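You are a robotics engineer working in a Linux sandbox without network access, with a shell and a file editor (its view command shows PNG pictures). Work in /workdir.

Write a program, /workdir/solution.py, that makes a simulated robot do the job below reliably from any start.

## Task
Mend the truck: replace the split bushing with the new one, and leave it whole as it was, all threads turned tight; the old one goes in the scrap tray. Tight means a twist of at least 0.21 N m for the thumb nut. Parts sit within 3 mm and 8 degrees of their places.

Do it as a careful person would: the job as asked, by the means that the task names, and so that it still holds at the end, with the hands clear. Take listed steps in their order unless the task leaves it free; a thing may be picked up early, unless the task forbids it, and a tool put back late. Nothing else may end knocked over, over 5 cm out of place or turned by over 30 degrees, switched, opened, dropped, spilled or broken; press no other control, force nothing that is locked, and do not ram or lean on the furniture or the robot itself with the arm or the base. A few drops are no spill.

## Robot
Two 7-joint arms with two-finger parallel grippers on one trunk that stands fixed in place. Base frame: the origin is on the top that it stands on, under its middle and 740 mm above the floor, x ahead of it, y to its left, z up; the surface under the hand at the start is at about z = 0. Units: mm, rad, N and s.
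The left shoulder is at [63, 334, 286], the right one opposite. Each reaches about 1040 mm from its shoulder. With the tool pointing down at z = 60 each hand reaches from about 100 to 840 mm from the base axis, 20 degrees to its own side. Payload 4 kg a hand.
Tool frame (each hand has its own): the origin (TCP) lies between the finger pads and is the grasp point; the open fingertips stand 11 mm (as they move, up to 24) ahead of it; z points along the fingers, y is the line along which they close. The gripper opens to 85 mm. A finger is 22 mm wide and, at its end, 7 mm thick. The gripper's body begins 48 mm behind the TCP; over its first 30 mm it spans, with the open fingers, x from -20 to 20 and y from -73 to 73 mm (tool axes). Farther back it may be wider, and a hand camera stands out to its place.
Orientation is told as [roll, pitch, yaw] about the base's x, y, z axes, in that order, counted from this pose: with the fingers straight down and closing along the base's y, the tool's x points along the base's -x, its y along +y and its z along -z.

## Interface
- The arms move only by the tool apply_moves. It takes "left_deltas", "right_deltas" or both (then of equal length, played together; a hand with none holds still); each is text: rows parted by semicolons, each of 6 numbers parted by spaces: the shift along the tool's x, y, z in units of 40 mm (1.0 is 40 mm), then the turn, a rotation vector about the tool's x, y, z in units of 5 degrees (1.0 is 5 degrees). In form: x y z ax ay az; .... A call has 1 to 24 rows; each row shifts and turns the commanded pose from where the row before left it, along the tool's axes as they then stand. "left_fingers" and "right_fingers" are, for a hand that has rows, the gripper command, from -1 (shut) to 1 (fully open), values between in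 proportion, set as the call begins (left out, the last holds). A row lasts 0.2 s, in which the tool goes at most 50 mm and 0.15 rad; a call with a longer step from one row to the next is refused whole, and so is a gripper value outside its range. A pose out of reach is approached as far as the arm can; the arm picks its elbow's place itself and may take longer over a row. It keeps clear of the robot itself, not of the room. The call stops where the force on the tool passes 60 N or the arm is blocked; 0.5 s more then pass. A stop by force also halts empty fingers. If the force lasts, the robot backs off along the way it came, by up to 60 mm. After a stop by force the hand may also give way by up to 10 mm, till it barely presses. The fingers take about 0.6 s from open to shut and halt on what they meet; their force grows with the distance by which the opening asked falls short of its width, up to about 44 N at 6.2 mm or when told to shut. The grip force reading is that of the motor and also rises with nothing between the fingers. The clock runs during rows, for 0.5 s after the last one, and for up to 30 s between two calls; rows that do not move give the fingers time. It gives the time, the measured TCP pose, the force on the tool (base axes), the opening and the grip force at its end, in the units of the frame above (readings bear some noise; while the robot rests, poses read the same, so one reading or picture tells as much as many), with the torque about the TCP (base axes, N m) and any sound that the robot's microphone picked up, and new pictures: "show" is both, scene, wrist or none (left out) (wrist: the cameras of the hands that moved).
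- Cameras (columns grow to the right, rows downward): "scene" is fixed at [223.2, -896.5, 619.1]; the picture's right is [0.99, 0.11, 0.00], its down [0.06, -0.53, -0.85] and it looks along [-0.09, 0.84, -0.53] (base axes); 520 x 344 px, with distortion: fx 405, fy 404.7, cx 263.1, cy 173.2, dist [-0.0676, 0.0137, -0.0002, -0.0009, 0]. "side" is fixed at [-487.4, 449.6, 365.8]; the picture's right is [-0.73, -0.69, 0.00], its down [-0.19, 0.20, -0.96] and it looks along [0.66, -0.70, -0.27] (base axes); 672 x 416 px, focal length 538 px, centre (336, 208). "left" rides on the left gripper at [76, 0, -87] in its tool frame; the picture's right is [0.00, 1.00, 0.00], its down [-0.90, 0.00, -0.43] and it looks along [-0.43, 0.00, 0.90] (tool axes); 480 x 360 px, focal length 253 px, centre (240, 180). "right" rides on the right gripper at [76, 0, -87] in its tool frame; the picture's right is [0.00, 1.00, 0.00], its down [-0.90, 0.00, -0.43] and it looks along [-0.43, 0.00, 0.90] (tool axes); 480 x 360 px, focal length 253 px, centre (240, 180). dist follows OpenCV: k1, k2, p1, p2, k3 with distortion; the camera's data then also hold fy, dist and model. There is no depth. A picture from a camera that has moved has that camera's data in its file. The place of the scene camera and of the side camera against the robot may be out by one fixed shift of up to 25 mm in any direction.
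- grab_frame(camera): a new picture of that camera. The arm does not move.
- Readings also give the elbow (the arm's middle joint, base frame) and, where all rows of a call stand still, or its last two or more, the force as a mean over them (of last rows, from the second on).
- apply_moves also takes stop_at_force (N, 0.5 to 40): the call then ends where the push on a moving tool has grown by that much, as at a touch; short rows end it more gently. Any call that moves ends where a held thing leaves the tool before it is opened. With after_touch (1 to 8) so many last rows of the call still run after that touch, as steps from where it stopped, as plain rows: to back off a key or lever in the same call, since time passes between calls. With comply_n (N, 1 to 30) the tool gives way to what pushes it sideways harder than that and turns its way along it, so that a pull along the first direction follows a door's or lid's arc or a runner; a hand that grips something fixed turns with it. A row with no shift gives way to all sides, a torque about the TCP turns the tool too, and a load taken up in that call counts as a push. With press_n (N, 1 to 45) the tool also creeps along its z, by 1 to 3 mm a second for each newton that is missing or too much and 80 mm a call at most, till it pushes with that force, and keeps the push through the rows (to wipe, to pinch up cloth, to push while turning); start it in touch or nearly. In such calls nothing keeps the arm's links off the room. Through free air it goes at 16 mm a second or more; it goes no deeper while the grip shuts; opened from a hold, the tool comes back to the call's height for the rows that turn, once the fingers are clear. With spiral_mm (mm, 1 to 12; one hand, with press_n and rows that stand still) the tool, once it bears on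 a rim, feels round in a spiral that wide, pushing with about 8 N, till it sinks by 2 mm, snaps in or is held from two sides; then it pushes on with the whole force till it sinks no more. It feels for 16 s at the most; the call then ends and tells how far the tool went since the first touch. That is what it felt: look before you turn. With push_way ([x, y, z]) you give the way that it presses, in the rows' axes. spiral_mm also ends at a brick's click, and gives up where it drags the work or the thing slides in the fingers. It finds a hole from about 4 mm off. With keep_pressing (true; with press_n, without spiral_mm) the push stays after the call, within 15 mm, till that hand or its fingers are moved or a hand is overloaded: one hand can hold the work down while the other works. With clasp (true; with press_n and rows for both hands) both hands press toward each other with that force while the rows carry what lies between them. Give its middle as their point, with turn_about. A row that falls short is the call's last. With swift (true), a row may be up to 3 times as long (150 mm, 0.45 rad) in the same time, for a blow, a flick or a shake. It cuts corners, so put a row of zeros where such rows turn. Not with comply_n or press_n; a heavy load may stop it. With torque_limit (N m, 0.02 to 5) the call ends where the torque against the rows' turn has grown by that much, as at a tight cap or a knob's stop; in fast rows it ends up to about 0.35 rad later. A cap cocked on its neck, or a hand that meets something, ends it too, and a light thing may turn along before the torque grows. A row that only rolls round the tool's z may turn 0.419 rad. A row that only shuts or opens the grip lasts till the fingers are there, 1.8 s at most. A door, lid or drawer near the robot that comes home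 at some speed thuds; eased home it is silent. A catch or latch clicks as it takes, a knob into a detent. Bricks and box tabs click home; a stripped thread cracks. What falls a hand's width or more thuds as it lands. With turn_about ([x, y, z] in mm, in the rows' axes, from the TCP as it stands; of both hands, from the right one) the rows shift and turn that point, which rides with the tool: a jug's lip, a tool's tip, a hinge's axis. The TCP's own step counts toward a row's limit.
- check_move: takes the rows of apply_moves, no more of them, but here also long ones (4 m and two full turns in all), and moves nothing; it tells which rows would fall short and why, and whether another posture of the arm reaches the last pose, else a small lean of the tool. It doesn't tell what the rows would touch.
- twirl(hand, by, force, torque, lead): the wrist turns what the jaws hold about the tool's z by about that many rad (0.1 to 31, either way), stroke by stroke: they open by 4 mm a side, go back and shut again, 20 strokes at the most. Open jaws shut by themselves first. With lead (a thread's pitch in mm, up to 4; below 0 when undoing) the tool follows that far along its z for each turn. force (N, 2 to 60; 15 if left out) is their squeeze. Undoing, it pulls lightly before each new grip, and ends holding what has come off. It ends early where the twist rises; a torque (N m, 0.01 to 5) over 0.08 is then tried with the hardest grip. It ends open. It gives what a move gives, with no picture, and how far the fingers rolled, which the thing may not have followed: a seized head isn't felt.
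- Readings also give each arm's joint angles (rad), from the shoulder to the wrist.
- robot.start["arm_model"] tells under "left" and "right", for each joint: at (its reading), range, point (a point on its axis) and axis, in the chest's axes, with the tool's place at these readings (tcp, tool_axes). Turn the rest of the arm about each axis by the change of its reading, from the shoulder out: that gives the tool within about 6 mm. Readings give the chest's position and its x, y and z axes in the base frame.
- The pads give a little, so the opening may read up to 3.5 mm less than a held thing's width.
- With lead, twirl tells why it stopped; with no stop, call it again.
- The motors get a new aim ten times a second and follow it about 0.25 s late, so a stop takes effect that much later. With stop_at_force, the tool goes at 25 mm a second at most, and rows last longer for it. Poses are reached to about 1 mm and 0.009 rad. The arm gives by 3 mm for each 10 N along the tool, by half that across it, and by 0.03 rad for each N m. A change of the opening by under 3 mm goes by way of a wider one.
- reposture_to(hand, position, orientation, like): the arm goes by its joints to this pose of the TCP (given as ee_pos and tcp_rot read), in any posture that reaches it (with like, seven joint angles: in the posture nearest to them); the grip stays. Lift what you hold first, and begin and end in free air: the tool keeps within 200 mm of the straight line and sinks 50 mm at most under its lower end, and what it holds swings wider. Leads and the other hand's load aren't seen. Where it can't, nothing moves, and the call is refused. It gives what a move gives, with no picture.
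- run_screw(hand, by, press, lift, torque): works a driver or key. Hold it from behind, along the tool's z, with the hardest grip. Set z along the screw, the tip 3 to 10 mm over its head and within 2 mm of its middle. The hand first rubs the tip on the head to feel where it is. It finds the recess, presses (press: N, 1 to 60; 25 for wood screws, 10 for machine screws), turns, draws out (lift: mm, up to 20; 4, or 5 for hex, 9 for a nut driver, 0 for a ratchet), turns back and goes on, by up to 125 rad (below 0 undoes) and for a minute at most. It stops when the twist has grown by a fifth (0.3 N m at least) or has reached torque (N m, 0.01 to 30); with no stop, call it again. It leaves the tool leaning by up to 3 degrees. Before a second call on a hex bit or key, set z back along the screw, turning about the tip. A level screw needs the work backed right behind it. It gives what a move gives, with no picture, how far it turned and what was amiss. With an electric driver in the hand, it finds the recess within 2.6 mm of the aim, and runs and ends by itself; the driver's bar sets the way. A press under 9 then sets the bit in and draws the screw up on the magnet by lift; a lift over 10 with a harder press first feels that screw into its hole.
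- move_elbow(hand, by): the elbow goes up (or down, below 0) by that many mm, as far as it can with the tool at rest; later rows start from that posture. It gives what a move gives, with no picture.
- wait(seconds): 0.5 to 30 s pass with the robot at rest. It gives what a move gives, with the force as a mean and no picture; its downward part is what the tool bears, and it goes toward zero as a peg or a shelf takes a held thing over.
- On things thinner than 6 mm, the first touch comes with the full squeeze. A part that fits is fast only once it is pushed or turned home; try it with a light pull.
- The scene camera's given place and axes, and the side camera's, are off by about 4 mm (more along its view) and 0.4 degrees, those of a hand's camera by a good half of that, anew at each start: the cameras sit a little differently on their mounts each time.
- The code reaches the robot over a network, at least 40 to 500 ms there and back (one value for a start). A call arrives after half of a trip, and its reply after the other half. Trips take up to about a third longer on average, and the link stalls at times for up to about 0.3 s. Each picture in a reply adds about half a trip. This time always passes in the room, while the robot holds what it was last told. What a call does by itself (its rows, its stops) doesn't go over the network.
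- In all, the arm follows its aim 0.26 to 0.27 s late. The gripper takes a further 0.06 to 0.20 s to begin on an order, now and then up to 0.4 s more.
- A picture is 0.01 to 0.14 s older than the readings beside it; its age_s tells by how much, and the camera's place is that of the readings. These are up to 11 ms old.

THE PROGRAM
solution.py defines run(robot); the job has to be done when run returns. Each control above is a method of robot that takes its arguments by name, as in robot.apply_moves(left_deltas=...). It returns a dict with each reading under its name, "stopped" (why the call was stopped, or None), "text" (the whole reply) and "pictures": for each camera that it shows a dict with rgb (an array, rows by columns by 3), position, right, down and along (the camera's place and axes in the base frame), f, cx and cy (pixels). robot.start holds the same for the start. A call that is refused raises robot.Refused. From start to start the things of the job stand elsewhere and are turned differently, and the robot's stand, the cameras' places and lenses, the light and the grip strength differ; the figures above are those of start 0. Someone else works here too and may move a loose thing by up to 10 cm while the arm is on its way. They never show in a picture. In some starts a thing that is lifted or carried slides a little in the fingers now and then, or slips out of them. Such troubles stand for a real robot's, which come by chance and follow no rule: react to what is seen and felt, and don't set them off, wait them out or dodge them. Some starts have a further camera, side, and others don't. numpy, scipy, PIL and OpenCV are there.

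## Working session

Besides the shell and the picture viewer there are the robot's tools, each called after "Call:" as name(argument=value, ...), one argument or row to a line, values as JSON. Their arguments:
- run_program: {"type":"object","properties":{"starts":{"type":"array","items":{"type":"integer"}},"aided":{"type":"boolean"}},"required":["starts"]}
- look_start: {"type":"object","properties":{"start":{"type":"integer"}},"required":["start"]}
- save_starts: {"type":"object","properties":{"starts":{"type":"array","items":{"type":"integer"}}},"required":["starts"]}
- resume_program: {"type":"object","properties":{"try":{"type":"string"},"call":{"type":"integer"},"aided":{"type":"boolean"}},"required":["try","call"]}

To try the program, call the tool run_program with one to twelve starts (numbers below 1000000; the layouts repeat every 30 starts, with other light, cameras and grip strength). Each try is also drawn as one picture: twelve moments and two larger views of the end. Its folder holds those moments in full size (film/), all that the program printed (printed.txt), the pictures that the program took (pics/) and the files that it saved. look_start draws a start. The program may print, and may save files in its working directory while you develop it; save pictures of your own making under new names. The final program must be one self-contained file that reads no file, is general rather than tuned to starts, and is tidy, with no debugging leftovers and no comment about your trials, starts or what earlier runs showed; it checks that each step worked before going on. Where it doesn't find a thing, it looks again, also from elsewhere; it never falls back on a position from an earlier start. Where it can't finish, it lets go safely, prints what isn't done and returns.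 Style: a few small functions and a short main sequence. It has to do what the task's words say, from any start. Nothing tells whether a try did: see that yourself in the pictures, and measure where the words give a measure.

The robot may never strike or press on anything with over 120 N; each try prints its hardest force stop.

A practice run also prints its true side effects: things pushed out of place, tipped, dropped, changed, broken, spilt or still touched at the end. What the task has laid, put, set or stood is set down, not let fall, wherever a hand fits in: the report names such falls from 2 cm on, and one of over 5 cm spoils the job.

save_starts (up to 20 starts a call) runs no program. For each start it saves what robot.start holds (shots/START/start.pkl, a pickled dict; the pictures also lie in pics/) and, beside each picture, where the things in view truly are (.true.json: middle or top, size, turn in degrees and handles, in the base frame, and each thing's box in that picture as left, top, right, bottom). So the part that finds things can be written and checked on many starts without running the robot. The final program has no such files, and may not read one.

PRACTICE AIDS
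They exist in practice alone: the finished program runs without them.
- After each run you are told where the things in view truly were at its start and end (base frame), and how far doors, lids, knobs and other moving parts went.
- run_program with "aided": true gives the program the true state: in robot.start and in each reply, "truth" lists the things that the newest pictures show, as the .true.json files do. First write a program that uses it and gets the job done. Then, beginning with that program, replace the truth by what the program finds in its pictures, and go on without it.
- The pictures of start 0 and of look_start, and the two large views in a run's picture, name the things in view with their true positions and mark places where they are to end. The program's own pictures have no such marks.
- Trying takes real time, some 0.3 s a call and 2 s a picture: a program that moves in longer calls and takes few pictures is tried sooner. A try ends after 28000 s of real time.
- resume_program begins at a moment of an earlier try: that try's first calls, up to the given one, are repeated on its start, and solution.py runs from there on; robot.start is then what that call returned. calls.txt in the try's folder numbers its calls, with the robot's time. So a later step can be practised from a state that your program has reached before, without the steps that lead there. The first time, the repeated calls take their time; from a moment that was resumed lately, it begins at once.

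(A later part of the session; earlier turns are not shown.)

Call:
run_program(
  starts=[42,58,39],
  aided=true,
)

```text
start 42: the program ran to its end; ended at 510 s after 308 calls; force stops 0; side effects: none; picture: runs/020_start42/film.png
truly, at the start (base frame, mm): new bushing middle [390.0, -525.0, 8.0], turned 167.0 degrees; wheel hanger middle [328.0, -379.0, 67.0], turned -45.0 degrees; cone bushing middle [311.0, -396.0, 67.0], turned -45.0 degrees; thick washer middle [311.0, -396.0, 76.0], turned -45.0 degrees; thumb nut middle [311.0, -396.0, 87.0], turned -45.0 degrees; split bushing middle [311.0, -396.0, 48.0], turned -45.0 degrees; truck scrap top [64.0, -177.0, 4.0], turned -45.0 degrees; leaflet middle [524.0, -280.0, 133.0], turned -42.0 degrees; peg board middle [573.0, -629.0, 11.0], turned -45.0 degrees; sun stick middle [297.0, 71.0, 9.0], turned -134.0 degrees
truly, at the end (base frame, mm): new bushing middle [261.0, -500.0, 8.0], turned -134.0 degrees; wheel hanger middle [329.0, -378.0, 66.0], turned -45.0 degrees; cone bushing middle [320.0, -559.0, 6.0], turned -111.0 degrees; thick washer middle [480.0, -521.0, 3.0], turned 36.0 degrees; thumb nut middle [402.0, -643.0, 14.0], turned 121.0 degrees; split bushing middle [311.0, -396.0, 48.0], turned -46.0 degrees; truck scrap top [64.0, -177.0, 4.0], turned -45.0 degrees; peg board middle [573.0, -629.0, 11.0], turned -45.0 degrees; sun stick middle [297.0, 71.0, 9.0], turned -134.0 degrees; leaflet middle [559.0, -246.0, 133.0], turned -49.0 degrees
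FAILED the right hand does not get to [ 300. -541.   60.]
Trying again: the right hand does not get to [ 342. -362.   89.].
Trying again: the right hand does not get to [ 342. -362.   89.].
Trying again: the right hand does not get to [ 342. -362.   89.].
Trying again: the right hand does not get to [ 342. -362.   89.].
Trying again: the right hand does not get to [ 342. -362.   89.].
Trying again: the right hand does not get to [ 342. -362.   89.].
Trying again: the right hand does not get to [ 342. -362.   89.].
Trying again: the right hand does not get to [ 342. -362.   89.].
FAILED the thumb nut could not be put in its place
FAILED the cone bushing does not come to rest where it should

start 58: the program ran to its end; ended at 301 s after 187 calls; force stops 0; side effects: none; picture: runs/020_start58/film.png
truly, at the start (base frame, mm): new bushing middle [26.0, -144.0, 8.0], turned 157.0 degrees; wheel hanger middle [164.0, -150.0, 67.0], turned -90.0 degrees; cone bushing middle [140.0, -150.0, 67.0], turned -90.0 degrees; thick washer middle [140.0, -150.0, 76.0], turned -90.0 degrees; thumb nut middle [140.0, -150.0, 87.0], turned -90.0 degrees; split bushing middle [140.0, -150.0, 48.0], turned -90.0 degrees; leaflet middle [500.0, -224.0, 133.0], turned -103.0 degrees; sun stick middle [460.0, 190.0, 9.0], turned -179.0 degrees; peg board middle [160.0, -500.0, 11.0], turned -90.0 degrees
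truly, at the end (base frame, mm): new bushing middle [26.0, -144.0, 8.0], turned 157.0 degrees; wheel hanger middle [165.0, -150.0, 66.0], turned -90.0 degrees; cone bushing middle [260.0, 120.0, 6.0], turned -32.0 degrees; thick washer middle [180.0, 40.0, 3.0], turned -32.0 degrees; thumb nut middle [280.0, -321.0, 8.0], turned 169.0 degrees; split bushing middle [140.0, -150.0, 48.0], turned -90.0 degrees; truck scrap top [120.0, 180.0, 4.0], turned -90.0 degrees; scrap tray middle [120.0, 180.0, 14.0], turned -90.0 degrees; sun stick middle [460.0, 190.0, 9.0], turned -179.0 degrees; leaflet middle [500.0, -224.0, 133.0], turned -103.0 degrees; peg board middle [160.0, -500.0, 11.0], turned -90.0 degrees
FAILED something beside the new bushing is in the fingers' way
FAILED something beside the thumb nut is in the fingers' way
FAILED the fingers have missed the cone bushing

start 39: the program ran to its end; ended at 613 s after 448 calls; force stops 0; side effects: none; picture: runs/020_start39/film.png
truly, at the start (base frame, mm): new bushing middle [404.0, -565.0, 8.0], turned 103.0 degrees; wheel hanger middle [293.0, -344.0, 67.0], turned -45.0 degrees; cone bushing middle [276.0, -361.0, 67.0], turned -45.0 degrees; thick washer middle [276.0, -361.0, 76.0], turned -45.0 degrees; thumb nut middle [276.0, -361.0, 87.0], turned -45.0 degrees; split bushing middle [276.0, -361.0, 48.0], turned -45.0 degrees; truck scrap top [28.0, -141.0, 4.0], turned -45.0 degrees; peg board middle [537.0, -594.0, 11.0], turned -45.0 degrees; leaflet middle [589.0, -226.0, 133.0], turned -38.0 degrees
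truly, at the end (base frame, mm): new bushing middle [463.0, -339.0, 12.0], turned -150.0 degrees; wheel hanger middle [293.0, -343.0, 66.0], turned -44.0 degrees; cone bushing middle [282.0, -180.0, 6.0], turned -31.0 degrees; thick washer middle [479.0, -440.0, 3.0], turned -35.0 degrees; thumb nut middle [262.0, -559.0, 8.0], turned -162.0 degrees; split bushing middle [276.0, -361.0, 48.0], turned -45.0 degrees; truck scrap top [28.0, -141.0, 4.0], turned -45.0 degrees; leaflet middle [589.0, -226.0, 133.0], turned -38.0 degrees; scrap tray middle [28.0, -141.0, 14.0], turned -45.0 degrees; sun stick middle [262.0, 106.0, 9.0], turned -134.0 degrees
Trying again: the new bushing does not stay where it was seen.
Trying again: the new bushing does not stay where it was seen.
Trying again: the new bushing does not stay where it was seen.
Trying again: the new bushing does not stay where it was seen.
Trying again: the new bushing does not stay where it was seen.
Trying again: the new bushing does not stay where it was seen.
Trying again: the new bushing does not stay where it was seen.
Trying again: the new bushing does not stay where it was seen.
FAILED the new bushing could not be put in its place
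FAILED the thumb nut has slipped out of the fingers
Trying again: the thick washer has slipped out of the fingers.
FAILED the cone bushing has slipped out of the fingers
```

```bash
cd /workdir && ls && wc -l src/*.py && cat src/0_debug.py src/1_geo.py src/2_arm.py
```

```text
dev
pics
runs
shots
solution.py
src
src_018
start0
viz
   34 src/0_debug.py
  120 src/1_geo.py
  166 src/2_arm.py
  111 src/3_view.py
  104 src/4_fit.py
  207 src/5_things.py
  479 src/6_job.py
 1221 total
import builtins, json, sys, warnings
warnings.filterwarnings("ignore", "Gimbal")
import numpy as np
np.set_printoptions(suppress=True, precision=2, linewidth=250)
LOG = sys.stdout if "dev/" in sys.argv[0] else open("log.txt", "w")
LOOKS = None
def log(*a):
    builtins.print(" ".join(map(str, a)).replace("np.float32", "").replace("np.float64", "").replace("array", ""), file=LOG, flush=True)
def print(*a):
    log("!!", *a)
    if LOG is not sys.stdout: builtins.print(*a)
def log_move(a, n):
    r = a.reply
    extra = [l[:130] for l in r["text"].split("\n") if l and not l.startswith(("left_", "right_", "chest", "time", "left joints allow", "right joints allow", "truth"))]
    yaw, tilt = yaw_and_tilt(a.pose[:3, :3])
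    f = sys._getframe(2); names = []
    while f and len(names) < 2 and f.f_code.co_name != "run":
        if f.f_code.co_name not in ("<genexpr>", "move", "play", "go", "<lambda>", "feel"): names.append(f.f_code.co_name)
        f = f.f_back
    log(f"{r['time']:6.1f} {'<'.join(names):20s} {a.side[0]}{n:3d} {a.position} e{(a.position - a.aim[:3, 3]).round(1)} y{yaw / DEG:.1f} t{np.linalg.norm(tilt) / DEG:.1f} F{a.force.round(1)} Tz{a.torque[2]} w{a.width} sw{a.swivel() / DEG:.0f} j{[round(x / DEG) for x in a.joints]}", in_hand(a), extra or "")
def show(p):
    return None if p is None else f"{p[:3, 3].round(1)} {Rotation.from_matrix(p[:3, :3]).as_euler('xyz', True).round(1)}"
def log_truth(arm, reply):
    global LOOKS
    LOOKS = LOOKS or open("looks.jsonl", "w")
    LOOKS.write(json.dumps(dict(side=arm.side, truth=reply.get("truth", []), err=list(arm.camera_error), pose=arm.pose.tolist(), load=arm.load and arm.load.name,
                                held=None if arm.held is None else arm.held.tolist(), caller=sys._getframe(2).f_code.co_name), default=str) + "\n"); LOOKS.flush()
    t = [f"{t['name'].split()[-1 if 'bush' not in t['name'] else 0]}{[round(x) for x in t['centre']]}y{t['yaw']:.0f}t{t['tilt']}" for t in reply.get("truth", []) if any(k in t["name"] for k in ("bushing", "nut", "washer", "hanger"))]
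    log(f"       look", " ".join(t))
def in_hand(a):
    for t in a.reply.get("truth", []):
        if a.load and t["name"] == a.load.name:
            return f"H{carry(inv(a.pose), t['centre']).round(1)}t{t['tilt']}"
    return ""
"""Replaces the split bushing of a skateboard truck and builds the truck up again.

Poses are 4x4 matrices in the base frame (mm, rad). Things are found in the hand cameras'
pictures, by fitting their edges.
"""
import contextlib
import functools
import itertools
import math

import cv2
import numpy as np
from numpy.linalg import inv, norm
from scipy import ndimage
from scipy.signal import fftconvolve
from scipy.spatial.transform import Rotation

TAU = 2 * math.pi
DEG = math.pi / 180
X, Y, UP = np.eye(3)
DOWN = np.diag([-1.0, 1.0, -1.0])
STILL = np.zeros(6)

# The robot: link lengths, the shut fingertips' lead, and points on the hand's hull (tool frame).
WRIST, UPPER_ARM, FOREARM, TIPS = 310.0, 421.0, 314.0, 23.9
HAND = np.array([(x, side * y, z) for side in (-1, 1) for xs, y, z in (
    ((-11, 11), 22, 22), ((-15, 15), 50, -12), ((-25, 0, 25), 73, -50), ((60, 100), 45, -75), ((100,), 10, -75),
    ((-40, 40), 30, -120), ((-40, 40), 30, -180), ((-40, 40), 30, -240), ((-45, 45), 35, -310)) for x in xs])

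# The truck: heights on the kingpin, its thread, and the axle as seen from the hanger's ring.
PIN_TOP, THREAD_TOP, PITCH, HOLE = 94.6, 88.0, 1.5, 4.85
AXLE = np.array([32.8, 0.0, 11.5])
TIGHT = 0.33

# The wrist's roll at the two ends of a stroke on the nut.
WOUND, UNWOUND = 300 * DEG, 60 * DEG

# How far from a guessed outline an edge is sought (pixels), round by round.
NEAR = (5, 4, 3, 2.5, 2, 1.5, 1.5)
FAR = (14, 14, 10, 10, 7) + NEAR


class Failure(Exception):
    """The job cannot go on."""


class Trouble(Failure):
    """A step did not work and may be tried again."""


def turn(vector):
    return Rotation.from_rotvec(np.array(vector, float)).as_matrix()


def way(angle):
    return np.array([math.cos(angle), math.sin(angle), 0.0])


def frame(position=(0, 0, 0), axes=np.eye(3)):
    pose = np.eye(4)
    pose[:3, :3], pose[:3, 3] = axes, position
    return pose


def shifted(pose, shift):
    return frame(pose[:3, 3] + shift, pose[:3, :3])


def at_height(pose, z):
    return shifted(pose, (z - pose[2, 3]) * UP)


def backed(tool, distance):
    return shifted(tool, -distance * tool[:3, 2])


def spun(pose, angle):
    return pose @ frame(axes=turn(UP * angle))


def spins(angles):
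    return [spun(np.eye(4), angle) for angle in angles]


def carry(pose, points):
    return np.asarray(points, float) @ pose[:3, :3].T + pose[:3, 3]


def step_of(row):
    return frame(row[:3], turn(row[3:]))


def row_between(start, end):
    step = inv(start) @ end
    return np.r_[step[:3, 3], Rotation.from_matrix(step[:3, :3]).as_rotvec()]


def alike(pose, other, distance, angle):
    row = row_between(pose, other)
    return norm(row[:3]) < distance and norm(row[3:]) < angle


def attitude(yaw, lean=0.0):
    """Tool axes with the fingers down, leaning about their closing line (camera side up)."""
    return turn(UP * yaw) @ turn(Y * lean) @ DOWN


def yaw_and_tilt(axes):
    hinge = np.cross(-UP, axes[:, 2])
    tilt = hinge / max(norm(hinge), 1e-9) * math.atan2(norm(hinge), -axes[2, 2])
    level = turn(-tilt) @ axes
    return math.atan2(-level[1, 0], -level[0, 0]), tilt


def arm_pitches(radius, height):
    """How far upper arm and forearm point above the level, for a wrist at this place from the shoulder."""
    span, pitch = math.hypot(radius, height), math.atan2(height, radius)
    upper, fore = (math.acos(np.clip((a**2 + span**2 - b**2) / (2 * a * span), -1, 1))
                   for a, b in ((UPPER_ARM, FOREARM), (FOREARM, UPPER_ARM)))
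    return pitch + upper, pitch - fore


class Arm:
    """One arm: its readings, the pose that it was last told to take, what it holds, and its moves."""

    def __init__(self, robot, side):
        self.robot, self.side = robot, side
        self.shoulder = np.array([60.0, 330.0 if side == "left" else -330.0, 286.0])
        self.camera_error = STILL
        self.load = self.held = None
        self.read(robot.start)
        self.aim = self.pose
        self.home = at_height(self.pose, max(self.position[2], 350))
        self.tucked = self.from_polar(np.r_[270, self.polar(self.home)[1:]])

    def read(self, reply):
        def value(name):
            return np.array(reply[f"{self.side}_{name}"], float)
        self.reply = reply
        self.position, self.width, self.elbow = value("ee_pos"), float(value("width")), value("elbow")
        self.pose = frame(self.position, Rotation.from_euler("xyz", value("tcp_rot")).as_matrix() @ DOWN)
        self.joints, self.force = value("joint angles"), value("ft_force")
        self.torque = value("torque")  #DEBUG

    def load_height(self):
        return (self.pose @ self.held)[2, 3]

    def look(self):
        reply = self.robot.grab_frame(camera=self.side)
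        log_truth(self, reply)  #DEBUG
        return View(reply["pictures"][self.side], self.camera_error)

    def polar(self, pose):
        """The wrist's place about the shoulder (radius, bearing, height), the hand's roll and its tilt."""
        wrist = pose[:3, 3] - WRIST * pose[:3, 2] - self.shoulder
        bearing = math.atan2(wrist[1], wrist[0])
        yaw, tilt = yaw_and_tilt(pose[:3, :3])
        return np.r_[math.hypot(*wrist[:2]), bearing, wrist[2], (yaw - bearing) % TAU, tilt]

    def from_polar(self, p):
        axes = turn(p[4:]) @ attitude(p[1] + p[3])
        return frame(self.shoulder + p[0] * way(p[1]) + p[2] * UP + WRIST * axes[:, 2], axes)

    def upright(self, position, roll):
        """The tool's pose with the fingers straight down and the wrist rolled this far."""
        return frame(position, attitude(self.polar(frame(position, DOWN))[1] + roll))

    def reaches(self, pose):
        radius, bearing, height, roll = self.polar(pose)[:4]
        span = math.hypot(radius, height)
        if not (252 < span < 715 and radius > 150 and 28 * DEG < roll < 332 * DEG and abs(bearing) < 2.4):
            return False
        pitch = arm_pitches(radius, height)[1]
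        return (math.cos(pitch) * way(bearing) + math.sin(pitch) * UP) @ pose[:3, 2] > math.cos(1.95)

    def path(self, start, end, step=45.0):
        """Poses from start to end, round the shoulder and within the wrist's range."""
        a, b = self.polar(start), self.polar(end)
        count = max(1, math.ceil(norm(end[:3, 3] - start[:3, 3]) / step))
        while True:
            poses = [self.from_polar(a + (b - a) * i / count) for i in range(count + 1)]
            rows = np.array([row_between(p, q) for p, q in zip(poses, poses[1:])])
            excess = max(norm(rows[:, :3], axis=1).max() / step, norm(rows[:, 3:], axis=1).max() / 0.145)
            if excess < 1.001:
                return poses
            count = math.ceil(count * excess)

    def deltas(self, rows):
        unit = np.repeat([40.0, 5 * DEG], 3)
        return {f"{self.side}_deltas": "; ".join(" ".join(f"{v:.6f}" for v in row / unit) for row in rows)}

    def can_follow(self, waypoints, other):
        """Whether the arm can go this way, and keeps clear of the other arm's hand on it."""
        poses = [self.aim]
        for waypoint in waypoints:
            leg = self.path(poses[-1], waypoint)[1:]
            if min(norm((backed(pose, back) - other.pose)[:2, 3]) for pose in leg for back in (0, WRIST)) < 190:
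                return False
            poses += leg[::-math.ceil(len(leg) / 6)][::-1]
        rows = [row_between(p, q) for p, q in zip(poses, poses[1:])]
        text = self.robot.check_move(**self.deltas(rows))["text"]
        log("       check", show(waypoints[-1]), text.split("\n")[-1][:160])  #DEBUG
        return "fall short" not in text

    def play(self, rows, **options):
        """Runs the rows and tells whether they were stopped or fell short."""
        self.read(self.robot.apply_moves(**self.deltas(rows), **options))
        for row in rows:
            self.aim = self.aim @ step_of(row)
        stopped = bool(self.reply["stopped"]) or "as far as the arm can" in self.reply["text"]
        log_move(self, len(rows))  #DEBUG
        if stopped:
            self.aim = self.pose
        elif np.any(rows) and norm(self.force[:2]) < 2 and -6 < self.force[2] < 2:
            self.aim = self.aim @ step_of(0.3 * row_between(self.aim, self.pose))
        if self.load and (self.width < self.load.width - 7 or "left the tool" in self.reply["text"]):
            part, self.load.lost = self.load, True
            self.release(part)
            raise Trouble(f"the {part.name} has slipped out of the fingers")
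        return stopped

    def move(self, target, step=45.0, **options):
        poses = self.path(self.aim, target, step)
        rows = [row_between(p, q) for p, q in zip(poses, poses[1:])] + [STILL]
        return any(self.play(rows[i:i + 24], **options) for i in range(0, len(rows), 24))

    def feel(self, target, force, step=4.0):
        """Moves slowly towards the target and tells whether a touch ended that."""
        return self.move(target, step, stop_at_force=force)

    def slide(self, rise, force, step):
        """Feels its way up or down, past brief rubs and giving way sideways; tells whether it got through."""
        goal = self.aim[2, 3] + rise
        for _ in range(8):
            before = self.position[2]
            if not self.feel(at_height(shifted(self.aim, np.clip(0.3 * self.force, -1, 1)), goal), force, step):
                return True
            if abs(self.position[2] - before) < 1.5:
                break
        return False

    def go(self, target, step=45.0, within=4.0):
        for _ in range(3):
            if alike(self.pose, target, within, within * 0.7 * DEG):
                return
            self.move(target, step)
        if not alike(self.pose, target, 4.0, 3 * DEG):
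            raise Trouble(f"the {self.side} hand does not get to {target[:3, 3].round()}")

    def roll(self, angle, **options):
        """Turns the tool about its z; a positive angle winds a nut on."""
        count = max(1, math.ceil(abs(angle) / 0.25))
        return self.play([np.r_[0, 0, 0, 0, 0, angle / count]] * count, **options)

    def fingers(self, width):
        self.play([STILL], **{f"{self.side}_fingers": width / 42.5 - 1})

    def shut_on(self, part):
        """Squeezes the part fully, but leaves too wide a gap to catch the kingpin if the part is gone."""
        self.fingers(part.width - 9)
        return abs(self.width - part.width) < 2.2

    def release(self, part):
        """Opens the fingers and draws them clear of the part."""
        if self.load:
            part.pose, self.load = self.pose @ self.held, None
        self.fingers(part.opening)
        self.move(part.clear(self.aim, 60), 20)

    def swivel(self):  #DEBUG
        line = self.position - WRIST * self.pose[:3, 2] - self.shoulder  #DEBUG
        aside, elbow = np.cross(UP, line) / norm(line[:2]), self.elbow - self.shoulder  #DEBUG
        return math.atan2(elbow @ aside, elbow @ np.cross(line / norm(line), aside))  #DEBUG

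    def settle(self):
        """Brings the elbow back over the line from shoulder to wrist, where it has drifted aside."""
        if abs(self.joints[2]) < 0.6:
            return
        radius, bearing, height, roll = self.polar(self.aim)[:4]
        upper, fore = arm_pitches(radius, height)
        mirror = -1 if self.side == "left" else 1
        like = [mirror * bearing, math.pi / 2 - upper, 0, upper - fore, 0, math.pi / 2 + fore, mirror * (roll - math.pi)]
        angles = Rotation.from_matrix(self.aim[:3, :3] @ DOWN).as_euler("xyz")
        with contextlib.suppress(self.robot.Refused):
            self.read(self.robot.reposture_to(hand=self.side, position=self.aim[:3, 3].tolist(), orientation=angles.tolist(), like=like))
            log_move(self, 0)  #DEBUG
```

```bash
cd /workdir && cat src/3_view.py src/4_fit.py
```

```text
class View:
    """A picture of a hand camera with masks of its colours, and the camera's corrected pose."""

    def __init__(self, picture, error):
        axes = np.c_[picture["right"], picture["down"], picture["along"]]
        self.pose = frame(picture["position"], Rotation.from_matrix(axes).as_matrix()) @ step_of(error)
        self.focal, self.centre = picture["f"], np.array([picture["cx"], picture["cy"]]) - 0.5
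        rgb = cv2.GaussianBlur(picture["rgb"].astype(np.float32), (0, 0), 0.7)
        self.tone = np.sqrt(rgb)
        hue, saturation, value = cv2.split(cv2.cvtColor(rgb, cv2.COLOR_RGB2HSV))
        self.table = table_mask(rgb)
        light = value / np.median(value[self.table] if self.table.any() else value)
        warm = (hue > 17) & (hue < 52)
        self.orange, self.wood = warm & (saturation > 0.62), warm & (saturation > 0.33)
        self.brown = self.wood & (saturation < 0.75) & (light < 1.3)
        self.red = ((hue < 17) | (hue > 340)) & (saturation > 0.42)
        self.teal = (hue > 115) & (hue < 185) & (saturation > 0.2) & ~self.table
        self.black = (light < 0.55) | ((saturation < 0.45) & (light < 1.3) & ~self.table)
        self.steel = (light > 0.45) & (saturation < 0.5)

    def project(self, points):
        local = (points - self.pose[:3, 3]) @ self.pose[:3, :3]
        return self.centre + self.focal * local[..., :2] / np.maximum(local[..., 2:], 1.0)

    def onto_level(self, pixels, z):
        rays = np.insert((np.atleast_2d(pixels) - self.centre) / self.focal, 2, 1.0, axis=1) @ self.pose[:3, :3].T
        return self.pose[:3, 3] + rays * (z - self.pose[2, 3]) / np.minimum(rays[:, 2:], -0.05)


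def sample(image, pixels, outside=0.0):
    flat = np.clip(pixels.reshape(-1, pixels.shape[-2], 2), -9, 9999).astype(np.float32)
    values = cv2.remap(image.astype(np.float32, copy=False), flat, None, cv2.INTER_LINEAR, borderValue=[outside] * 3)
    return values.reshape(pixels.shape[:-1] + image.shape[2:])


def opened(mask, size=5):
    return cv2.morphologyEx(mask.astype(np.uint8), cv2.MORPH_OPEN, np.ones((size, size))) > 0


def table_mask(rgb):
    """The pixels that show the bare table: smooth patches that are more blue-green than the floor."""
    logs = np.log(cv2.GaussianBlur(rgb, (0, 0), 1.2) + 4)
    channels = logs @ np.array([(-1.35, 1.7, -0.35), (-0.5, 1, -0.5), (0, 1, 0)]).T
    labels, count = ndimage.label(opened(norm(np.gradient(logs, axis=(0, 1)), axis=(0, 3)) < 0.03))
    index = np.arange(1, max(count, 1) + 1)
    area = ndimage.sum(labels > 0, labels, index)
    tint, green, light = (np.array(ndimage.median(channel, labels, index)) for channel in cv2.split(channels))
    main = (tint + 1.0 * ((area > 0.15 * area.max()) & (green < 0.2) & (light > 3.4))).argmax()
    like_main = (tint > tint[main] - 0.06) & (abs(green - green[main]) < 0.09) & (abs(light - light[main]) < 0.6)
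    mask = np.r_[False, like_main & (area > 150)][labels] & (channels[..., 0] > tint[main] - 0.15)
    return ndimage.binary_dilation(opened(mask), iterations=2)


class Bench:
    """Maps of the table: where it is bare, and how high the things on it may be."""

    CELL, TOP = 10.0, 280.0
    CORNER = np.array([-300.0, -1000.0])
    CELLS = np.dstack(np.mgrid[0:130, 0:180]) * CELL + CORNER
    LEVELS = np.arange(0, TOP + 50, CELL)

    def __init__(self):
        self.seen_through = np.zeros((len(self.LEVELS), *self.CELLS.shape[:2]), bool)
        self.votes, self.low = np.zeros((2, *self.CELLS.shape[:2]))
        self.height = self.bare = self.inland = None

    def add(self, view):
        """Space is free where the table is seen through it; wood and the red tray are low."""
        pixels = view.project(np.stack([np.insert(self.CELLS, 2, z, axis=2) for z in self.LEVELS]))
        table = sample(view.table, pixels, outside=-9)
        table[:, norm(self.CELLS - view.pose[:2, 3], axis=2) > 650] = -9
        clear_of_fingers = (table[0] >= 0) & (pixels[0, ..., 1] < 210)
        self.seen_through |= table > 0.9
        self.votes += np.where(table[0] > 0.5, 1.0, -0.6 * clear_of_fingers)
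        self.low += (sample(view.wood | view.red, pixels[1]) - 0.4) * clear_of_fingers
        patches, count = ndimage.label(opened(self.votes > 0.5))
        sizes = np.bincount(patches.ravel()) * (np.arange(count + 1) > 0)
        self.bare = (sizes > 0.2 * sizes.max())[patches]
        outline = cv2.convexHull(np.argwhere(self.bare.T).astype(np.int32))
        on_table = cv2.fillConvexPoly(np.zeros(self.bare.shape, np.uint8), outline, 1) > 0
        self.inland = ndimage.distance_transform_edt(on_table) * self.CELL
        clear = ndimage.minimum_filter1d(self.seen_through, 4, axis=0, origin=-2)
        height = np.where(clear.any(0), np.minimum(self.LEVELS[clear.argmax(0)], self.TOP), self.TOP)
        low = ndimage.binary_dilation(ndimage.binary_opening(self.low > 0.2), iterations=2)
        height = np.where(on_table & low & (self.votes < 0.5), np.minimum(height, 20), height)
        self.height = ndimage.maximum_filter(np.where(on_table, height, self.TOP), 3)

    def lower(self, pose, corner, opposite, height):
        """Notes that nothing unknown stands higher than this within a rectangle about the pose."""
        local = carry(inv(pose), np.insert(self.CELLS, 2, 0, axis=2))[..., :2]
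        inside = ((local > corner) & (local < opposite)).all(2)
        self.height[inside] = np.minimum(self.height[inside], height)

    def viewpoints(self):
        """Places spread over the table, well away from its edges and any wall there."""
        places = []
        for place in self.CELLS[self.inland > 180]:
            if all(norm(place - other) > 240 for other in places):
                places.append(place)
        return [np.r_[place, 0] for place in places]

    def cells(self, points):
        cells = np.round((points[..., :2] - self.CORNER) / self.CELL).astype(int)
        return tuple(np.moveaxis(np.clip(cells, 0, np.array(self.votes.shape) - 1), -1, 0))

    def heights_of(self, points):
        heights = np.zeros(self.votes.shape)
        np.maximum.at(heights, self.cells(points), points[:, 2])
        return ndimage.maximum_filter(heights, 3)


def rim(centre, normal, radius, hole=False):
    """Outline of a round face that looks along normal: gives points and tangents as seen from an eye."""
    centre, normal = np.array(centre, float), np.array(normal, float)
    angles = np.linspace(0, TAU, 36, endpoint=False)[:, None]
    spokes = np.cos(angles) * X + np.sin(angles) * np.cross(normal, X)

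    def seen(eye):
        points = centre + radius * spokes
        visible = ((eye - points) @ normal > 0) | ((((eye - points) * spokes).sum(1) > 0) & (not hole))
        return points[visible], np.cross(normal, spokes)[visible]
    return seen


def barrel(start, end, radius, end_radius=None):
    """The two flanks of a cylinder or a slim cone, as seen from an eye."""
    line, radii = np.linspace(start, end, 9), np.linspace(radius, end_radius or radius, 9)[:, None]
    axis = (line[-1] - line[0]) / norm(line[-1] - line[0])

    def seen(eye):
        across = np.cross(axis, eye - line[0])
        distance = norm(across)
        if distance < 2 * radius:
            return np.zeros((2, 0, 3))
        towards, sine = np.cross(across, axis) / distance, radius / distance
        flanks = [line + radii * (sine * towards + side * math.sqrt(1 - sine**2) * across / distance) for side in (-1, 1)]
        return np.concatenate(flanks), np.tile(axis, (2 * len(line), 1))
    return seen


def straight(start, end):
    line = np.linspace(start, end, 9)
    return lambda eye: (line, np.tile((line[-1] - line[0]) / norm(line[-1] - line[0]), (len(line), 1)))


def rectangle(left, right, half_width, z):
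    """The straight stretches of a level rectangle's sides."""
    corners = np.array([(left, -half_width, z), (left, half_width, z), (right, half_width, z), (right, -half_width, z)])
    return [straight(0.85 * a + 0.15 * b, 0.15 * a + 0.85 * b) for a, b in zip(corners, np.roll(corners, 1, axis=0))]


def outline(view, shape, pose):
    """The shape's visible edge points (in its own frame), their pixels and the edges' normals there."""
    eye = carry(inv(pose), view.pose[:3, 3])
    points, tangents = map(np.concatenate, zip(*(edge(eye) for edge in shape)))
    pixels = view.project(carry(pose, points))
    along = view.project(carry(pose, points + 0.1 * tangents)) - pixels
    normals = along[:, ::-1] * [1, -1] / (norm(along, axis=1, keepdims=True) + 1e-9)
    inside = ((pixels > 3) & (pixels < 2 * view.centre - 3)).all(1)
    return points[inside], pixels[inside], normals[inside]


def nearest_edges(view, pixels, normals, reach):
    """For each pixel, how far along its normal the picture has an edge, and how clear (0 to 1) that is."""
    offsets = np.arange(-reach - 1, reach + 1.01, 0.25)
    profiles = sample(view.tone, pixels[:, None] + offsets[:, None] * normals[:, None])
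    slope = norm(profiles[:, 4:] - profiles[:, :-4], axis=2)
    peaks = (slope[:, 1:-1] >= slope[:, :-2]) & (slope[:, 1:-1] >= slope[:, 2:])
    offsets, slope = offsets[3:-3], slope[:, 1:-1] * peaks
    best = (np.sqrt(slope) * np.exp(-0.5 * (offsets / reach) ** 2)).argmax(1)
    strength = slope[np.arange(len(best)), best]
    return offsets[best], strength**2 / (strength**2 + 0.15**2)


def fit(views, shape, pose, leeway, camera_leeway=STILL, reaches=NEAR):
    """Moves the shape (and the camera on its mount) until its outline lies on the pictures' edges.

    The leeways tell how far off pose and camera may be, in mm and rad along their own axes.
    Gives the pose, the share of the outline that lies on an edge, and the camera's correction.
    """
    scale = np.r_[leeway, camera_leeway]
    change, support = np.zeros(12), 0.0

    def pixels_of(view, points, change):
        camera = view.pose @ inv(step_of(scale[6:] * change[6:])) @ inv(view.pose)
        return view.project(carry(camera @ pose @ step_of(scale[:6] * change[:6]), points))

    for reach in reaches:
        slopes, gaps, weights = [], [], []
        for view in views:
            points, _, normals = outline(view, shape, pose @ step_of(scale[:6] * change[:6]))
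            if len(points):
                pixels = pixels_of(view, points, change)
                gap, weight = nearest_edges(view, pixels, normals, reach)
                moves = [pixels_of(view, points, change + 1e-3 * unit) - pixels for unit in np.eye(12)]
                slopes.append((np.array(moves) * normals).sum(2).T * 1e3)
                gaps.append(gap), weights.append(weight)
        if not gaps:
            break
        slopes, gaps, weights = map(np.concatenate, (slopes, gaps, weights))
        support = np.sum(weights * (abs(gaps) < 0.9)) / max(len(gaps), 40)
        step = np.zeros(12)
        for _ in range(4):
            trust = weights / (1 + ((gaps - slopes @ step) / (0.3 * reach)) ** 2) ** 2 / (0.5 * reach) ** 2
            step = np.linalg.solve(slopes.T @ (trust[:, None] * slopes) + np.eye(12), slopes.T @ (trust * gaps) - change)
        change += step
    return pose @ step_of(scale[:6] * change[:6]), support, scale[6:] * change[6:]


def best_fit(views, shape, guesses, leeway, reaches):
    """The best of the fits from several first guesses, and its support."""
    fits = [fit(views, shape, guess, leeway, reaches=reaches)[:2] for guess in guesses]
    return max(fits, key=lambda result: result[1], default=(None, 0.0))
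```

```bash
cd /workdir && cat src/5_things.py
```

```text
def blobs(view, mask, level, least, most):
    """Boxes (middle, size, angle) on that level round a mask's patches with an area in this range (mm2)."""
    labels, count = ndimage.label(opened(mask))
    patches = [view.onto_level(np.argwhere(labels == i + 1)[:, ::-1], level)[:, :2] for i in range(count)]
    hulls = [cv2.convexHull(patch.astype(np.float32)) for patch in patches]
    return [cv2.minAreaRect(hull) for hull in hulls if least < cv2.contourArea(hull) < most]


def ring_faces(view, mask, plane, radius, half, least):
    """Places on a plane, within half pixels of its origin, that show a rim, a hole and this colour between."""
    step = 0.9 * norm(plane[:3, 3] - view.pose[:3, 3]) / view.focal
    grid = np.insert(np.dstack(np.mgrid[-half:half + 1, -half:half + 1]) * step, 2, 0, axis=2)
    pixels = view.project(carry(plane, grid))
    down, across = np.gradient(sample(view.tone, pixels), axis=(0, 1))
    slopes = down + 1j * across
    edges = (slopes**2).sum(2) / ((abs(slopes) ** 2).sum(2) + 0.2**2)
    span = int(radius / step) + 4
    spokes = np.dot(np.dstack(np.mgrid[-span:span + 1, -span:span + 1]), (step, 1j * step))
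    outer, inner = (np.exp(-((abs(spokes) - size) / step) ** 2) for size in (radius, HOLE))
    rims = (0.6 * outer / outer.sum() + 0.4 * inner / inner.sum()) * np.exp(-2j * np.angle(spokes))
    face = (abs(spokes) > HOLE + 1) & (abs(spokes) < radius - 1)
    coloured = fftconvolve(sample(mask, pixels), face / face.sum(), "same")
    score = fftconvolve(edges, rims, "same").real * np.minimum(coloured / 0.7, 1)
    peaks = (score == ndimage.maximum_filter(score, span)) & (score > least)
    SCORES.append(np.sort(score[peaks])[::-1].round(2).tolist() or round(float(score.max()), 2))  #DEBUG
    return list(carry(plane, grid[peaks][np.argsort(-score[peaks])[:4]]))


SCORES = []  #DEBUG


def wheel_pairs(view, level):
    """Frames on the table midway between two teal wheels, with y along their axle, facing either way."""
    wheels = [np.r_[box[0], 0] for box in blobs(view, view.teal, level, 900, 9000)]
    return [frame((a + b) / 2, turn(UP * math.atan2(a[0] - b[0], b[1] - a[1])))
            for a in wheels for b in wheels if 140 < norm(a - b) < 220]


def wheel_edges(middle):
    edges = []
    for out in (Y, -Y):
        edges += [barrel(middle + 80 * out, middle + 104 * out, 32.5), barrel(middle + 67 * out, middle + 70 * out, 10.4),
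                  rim(middle + 70.7 * out, -out, 28.7, hole=True), rim(middle + 108.8 * out, out, 31.3)]
    return edges


class Thing:
    """Something to be found in pictures, from first guesses and by the fit of its edges."""

    pose, eye, lost, tumbles = None, None, False, 0
    leeway, least_support = (10, 10, 0, 0, 0, 0.1), 0.42

    def find(self, view, possible):
        """Its likeliest pose in the view, and how well that fits."""
        return best_fit([view], self.shape, self.guesses(view), self.leeway, FAR)

    def spot(self, views, possible):
        results = [(*self.find(view, possible), view) for view in views]
        log(f"       find {self.name}:", [round(r[1], 2) for r in results], show(max(results, key=lambda r: r[1])[0]) if results else "", SCORES); SCORES.clear()  #DEBUG
        pose, support, view = max(results, key=lambda result: result[1], default=(None, 0.0, None))
        if support > self.least_support:
            self.pose, self.eye, self.lost = pose, view.pose[:3, 3], False
        return support > self.least_support


class Truck(Thing):
    """The whole truck: origin on the table under the kingpin, x towards the axle."""

    name, axle = "truck", AXLE + 55 * UP
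    shape = (wheel_edges(axle) + rectangle(-39.8, 89.6, 49.66, 16.5)
             + [rim(92.95 * UP, UP, 14.5), rim(PIN_TOP * UP, UP, 4.27, hole=True)])

    def guesses(self, view):
        return [pair @ frame(-AXLE[0] * X) for pair in wheel_pairs(view, self.axle[2])]


class Tray(Thing):
    name, floor = "scrap tray", 4.0
    shape = rectangle(-55, 55, 45, 28)

    def guesses(self, view):
        return [frame((*middle, 0), turn(UP * (angle + 90 * (size[1] > size[0])) * DEG))
                for middle, size, angle in blobs(view, view.red, 28, 5000, 16000)]

    def holds(self, part):
        return (abs(carry(inv(self.pose), part.pose[:3, 3])) < (52, 42, 25)).all()


class Hanger(Thing):
    """Origin under the middle of its ring, x towards the axle and the tail by which it is held."""

    name, seat, stop, width, opening, room = "wheel hanger", 55.0, 55.0, 23.5, 36.0, 25.0
    leeway, lean = (8, 8, 5, 0.03, 0.12, 0.1), 12.5 * DEG
    pin_turns, pin_lean = (0.0,), 13 * DEG
    shape = wheel_edges(AXLE) + [rim(5.85 * UP, UP, 17.65, hole=True), rim(5.85 * UP, UP, 5.45, hole=True),
                                 straight((59.3, -9, 9.2), (59.3, 9, 9.2))]
    bulk = np.array([AXLE + (x, side * y, z) for x, z in ((-30, 10), (-15, 28), (15, 28), (30, 10), (0, -32))
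                     for y in (72, 90, 108) for side in (-1, 1)]
                    + [AXLE + (0, y, 12) for y in range(-60, 61, 20)] + [(-12, 0, 6), (8, 0, 6), (55, 0, 10)])
    lying = frame(32.5 * UP, turn(Y * -24 * DEG)) @ frame(-AXLE)
    held = inv(frame(AXLE, attitude(0, lean)) @ frame((-26, 0, -4)))
    clear = staticmethod(backed)

    def guesses(self, view):
        rests = (self.lying, frame(self.seat * UP - AXLE[0] * X))
        return [self.pose] + [pair @ rest for rest in rests for pair in wheel_pairs(view, carry(rest, AXLE)[2])]

    def grips(self):
        """The ways to hold it: the tool's lean, the turns that leave it the same, and its pose in the tool."""
        return [(self.lean, spins([0]), self.held)]

    def in_hand(self, view, expected):
        """Its pose in the fingers, or None if it has slid there."""
        pose, support, _ = fit([view], self.shape, expected, (5, 1, 5, 0.02, 0.12, 0.02), reaches=FAR)
        log(f"       grip {self.name} {support:.2f} {row_between(expected, pose)}")  #DEBUG
        return pose if support > 0.45 and alike(pose, expected, 4.5, 7 * DEG) else None


class Ring(Thing):
    """A round part with a hole: origin in the middle of its underside."""

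    room, opening, least_support = 40.0, 42.0, 0.58
    turns = np.arange(12) * 30 * DEG

    def __init__(self, name, colour, seat, height, width, radii, bevel=0.5, lift=1.2, pin_turns=turns, pin_lean=31 * DEG):
        self.name, self.colour, self.seat, self.stop, self.height, self.width = name, colour, seat, seat, height, width
        self.radii, self.lift, self.pin_turns, self.pin_lean = radii, lift, pin_turns, pin_lean
        self.tapered = radii[0] < radii[1]
        top, foot = (height - bevel) * UP, (bevel - 0.3) * UP
        self.shape = [rim(top, UP, radii[0]), rim((height - 0.2) * UP, UP, HOLE, hole=True),
                      rim(foot, -UP, radii[1]), rim(0.2 * UP, -UP, HOLE, hole=True),
                      barrel(foot + UP, top - UP, width / 2, radii[0] if self.tapered else None)]
        self.bulk = np.array([(x, y, z) for x in (-9, 9) for y in (-9, 9) for z in (0, height)])
        self.rests = [np.eye(4), frame(width / 2 * UP, turn(Y * math.pi / 2)) @ frame(-height / 2 * UP),
                      frame(height * UP, turn(Y * math.pi))]

    @property
    def tumbles(self):
        """By how many quarter turns it lies off upright."""
        return round(1 - self.pose[2, 2])

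    @property
    def lying(self):
        """How to set it down: upright, or on its side as the first step from upside down."""
        return self.rests[self.tumbles // 2]

    @property
    def level(self):
        return (self.pose @ inv(self.rests[self.tumbles]))[2, 3]

    @staticmethod
    def clear(tool, distance):
        return shifted(tool, distance * UP)

    def flat_guesses(self, view, mask, middle, half):
        faces = zip(self.radii, self.rests[::2] if self.tapered else self.rests[:1])
        return [frame(place - self.height * UP) @ rest for radius, rest in faces for level in (0, 14) for place in
                ring_faces(view, mask, frame(view.onto_level(middle, level + self.height)[0]), radius, half, 0.47)]

    def side_guesses(self, view, mask):
        boxes = blobs(view, mask, self.width / 2, 200, 1000) if self.height > 10 else []
        return [frame((*box[0], 0), turn(UP * yaw)) @ self.rests[1]
                for box in boxes for yaw in self.turns[:12 if self.tapered else 6]]

    def find(self, view, possible):
        """Seeks it by its shape where it last was, then by its colour all over the view: flat, or on its side."""
        colour, guesses = getattr(view, self.colour), []
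        if self.pose is not None and not self.lost:
            guesses = self.flat_guesses(view, np.ones(colour.shape), view.project(carry(self.pose, self.height / 2 * UP)), 30)
        guesses = list(filter(possible, guesses)) or filter(possible, self.flat_guesses(view, colour, view.centre, 300))
        pose, support = best_fit([view], self.shape, guesses, (5, 5, 12, 0, 0, 0), NEAR)
        if support > self.least_support:
            return pose, support
        guesses = filter(possible, self.side_guesses(view, colour))
        pose, support = best_fit([view], self.shape, guesses, (3, 6, 6, 0.3, 0, 0), (7,) + NEAR)
        return pose, support - 0.12

    def bring_to(self, level):
        """Corrects the pose along the line of sight, so that it rests on this level."""
        line = self.pose[:3, 3] + self.height * self.pose[:3, 2] - self.eye
        self.pose = shifted(self.pose, line / line[2] * (level - self.level))

    def grip(self, lean):
        """The tool's pose with the fingertips just above what the part rests on."""
        return backed(frame((self.lift + 11 * abs(math.sin(lean))) * UP, attitude(0, lean)), TIPS)

    def grips(self):
        """As for the hanger; a tumbled ring is held so that the hand can give it a quarter turn."""
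        turns = spins(self.turns)
        if self.tumbles == 1:
            turns = turns[:1] + [frame(self.height * UP, turn(X * math.pi))] * (not self.tapered)
        if self.tumbles:
            return [(lean, turns, inv(spin @ self.grip(lean)) @ self.rests[self.tumbles])
                    for lean, spin in zip((60 * DEG, -30 * DEG), spins([0, math.pi]))]
        return [(lean, turns, inv(self.grip(lean))) for lean in np.array([0, 5, -5, 10, -10, 20, -20, 30, -30]) * DEG
                if self.lift + 11 * abs(math.sin(lean)) < self.height - 3]

    def in_hand(self, view, expected):
        """Its pose in the fingers, or None if it has slid there."""
        top = expected @ frame(self.height * UP)
        faces = ring_faces(view, np.ones(view.table.shape), top, self.radii[0], 65, 0.3)
        log(f"       grip {self.name}", [carry(inv(top), f).round(1)[:2] for f in faces], SCORES); SCORES.clear()  #DEBUG
        if not faces or norm(faces[0] - top[:3, 3]) > 3.2:
            return None
        return fit([view], self.shape, shifted(expected, faces[0] - top[:3, 3]), (1, 0.5, 0.3, 0, 0.02, 0), reaches=NEAR[2:])[0]
```

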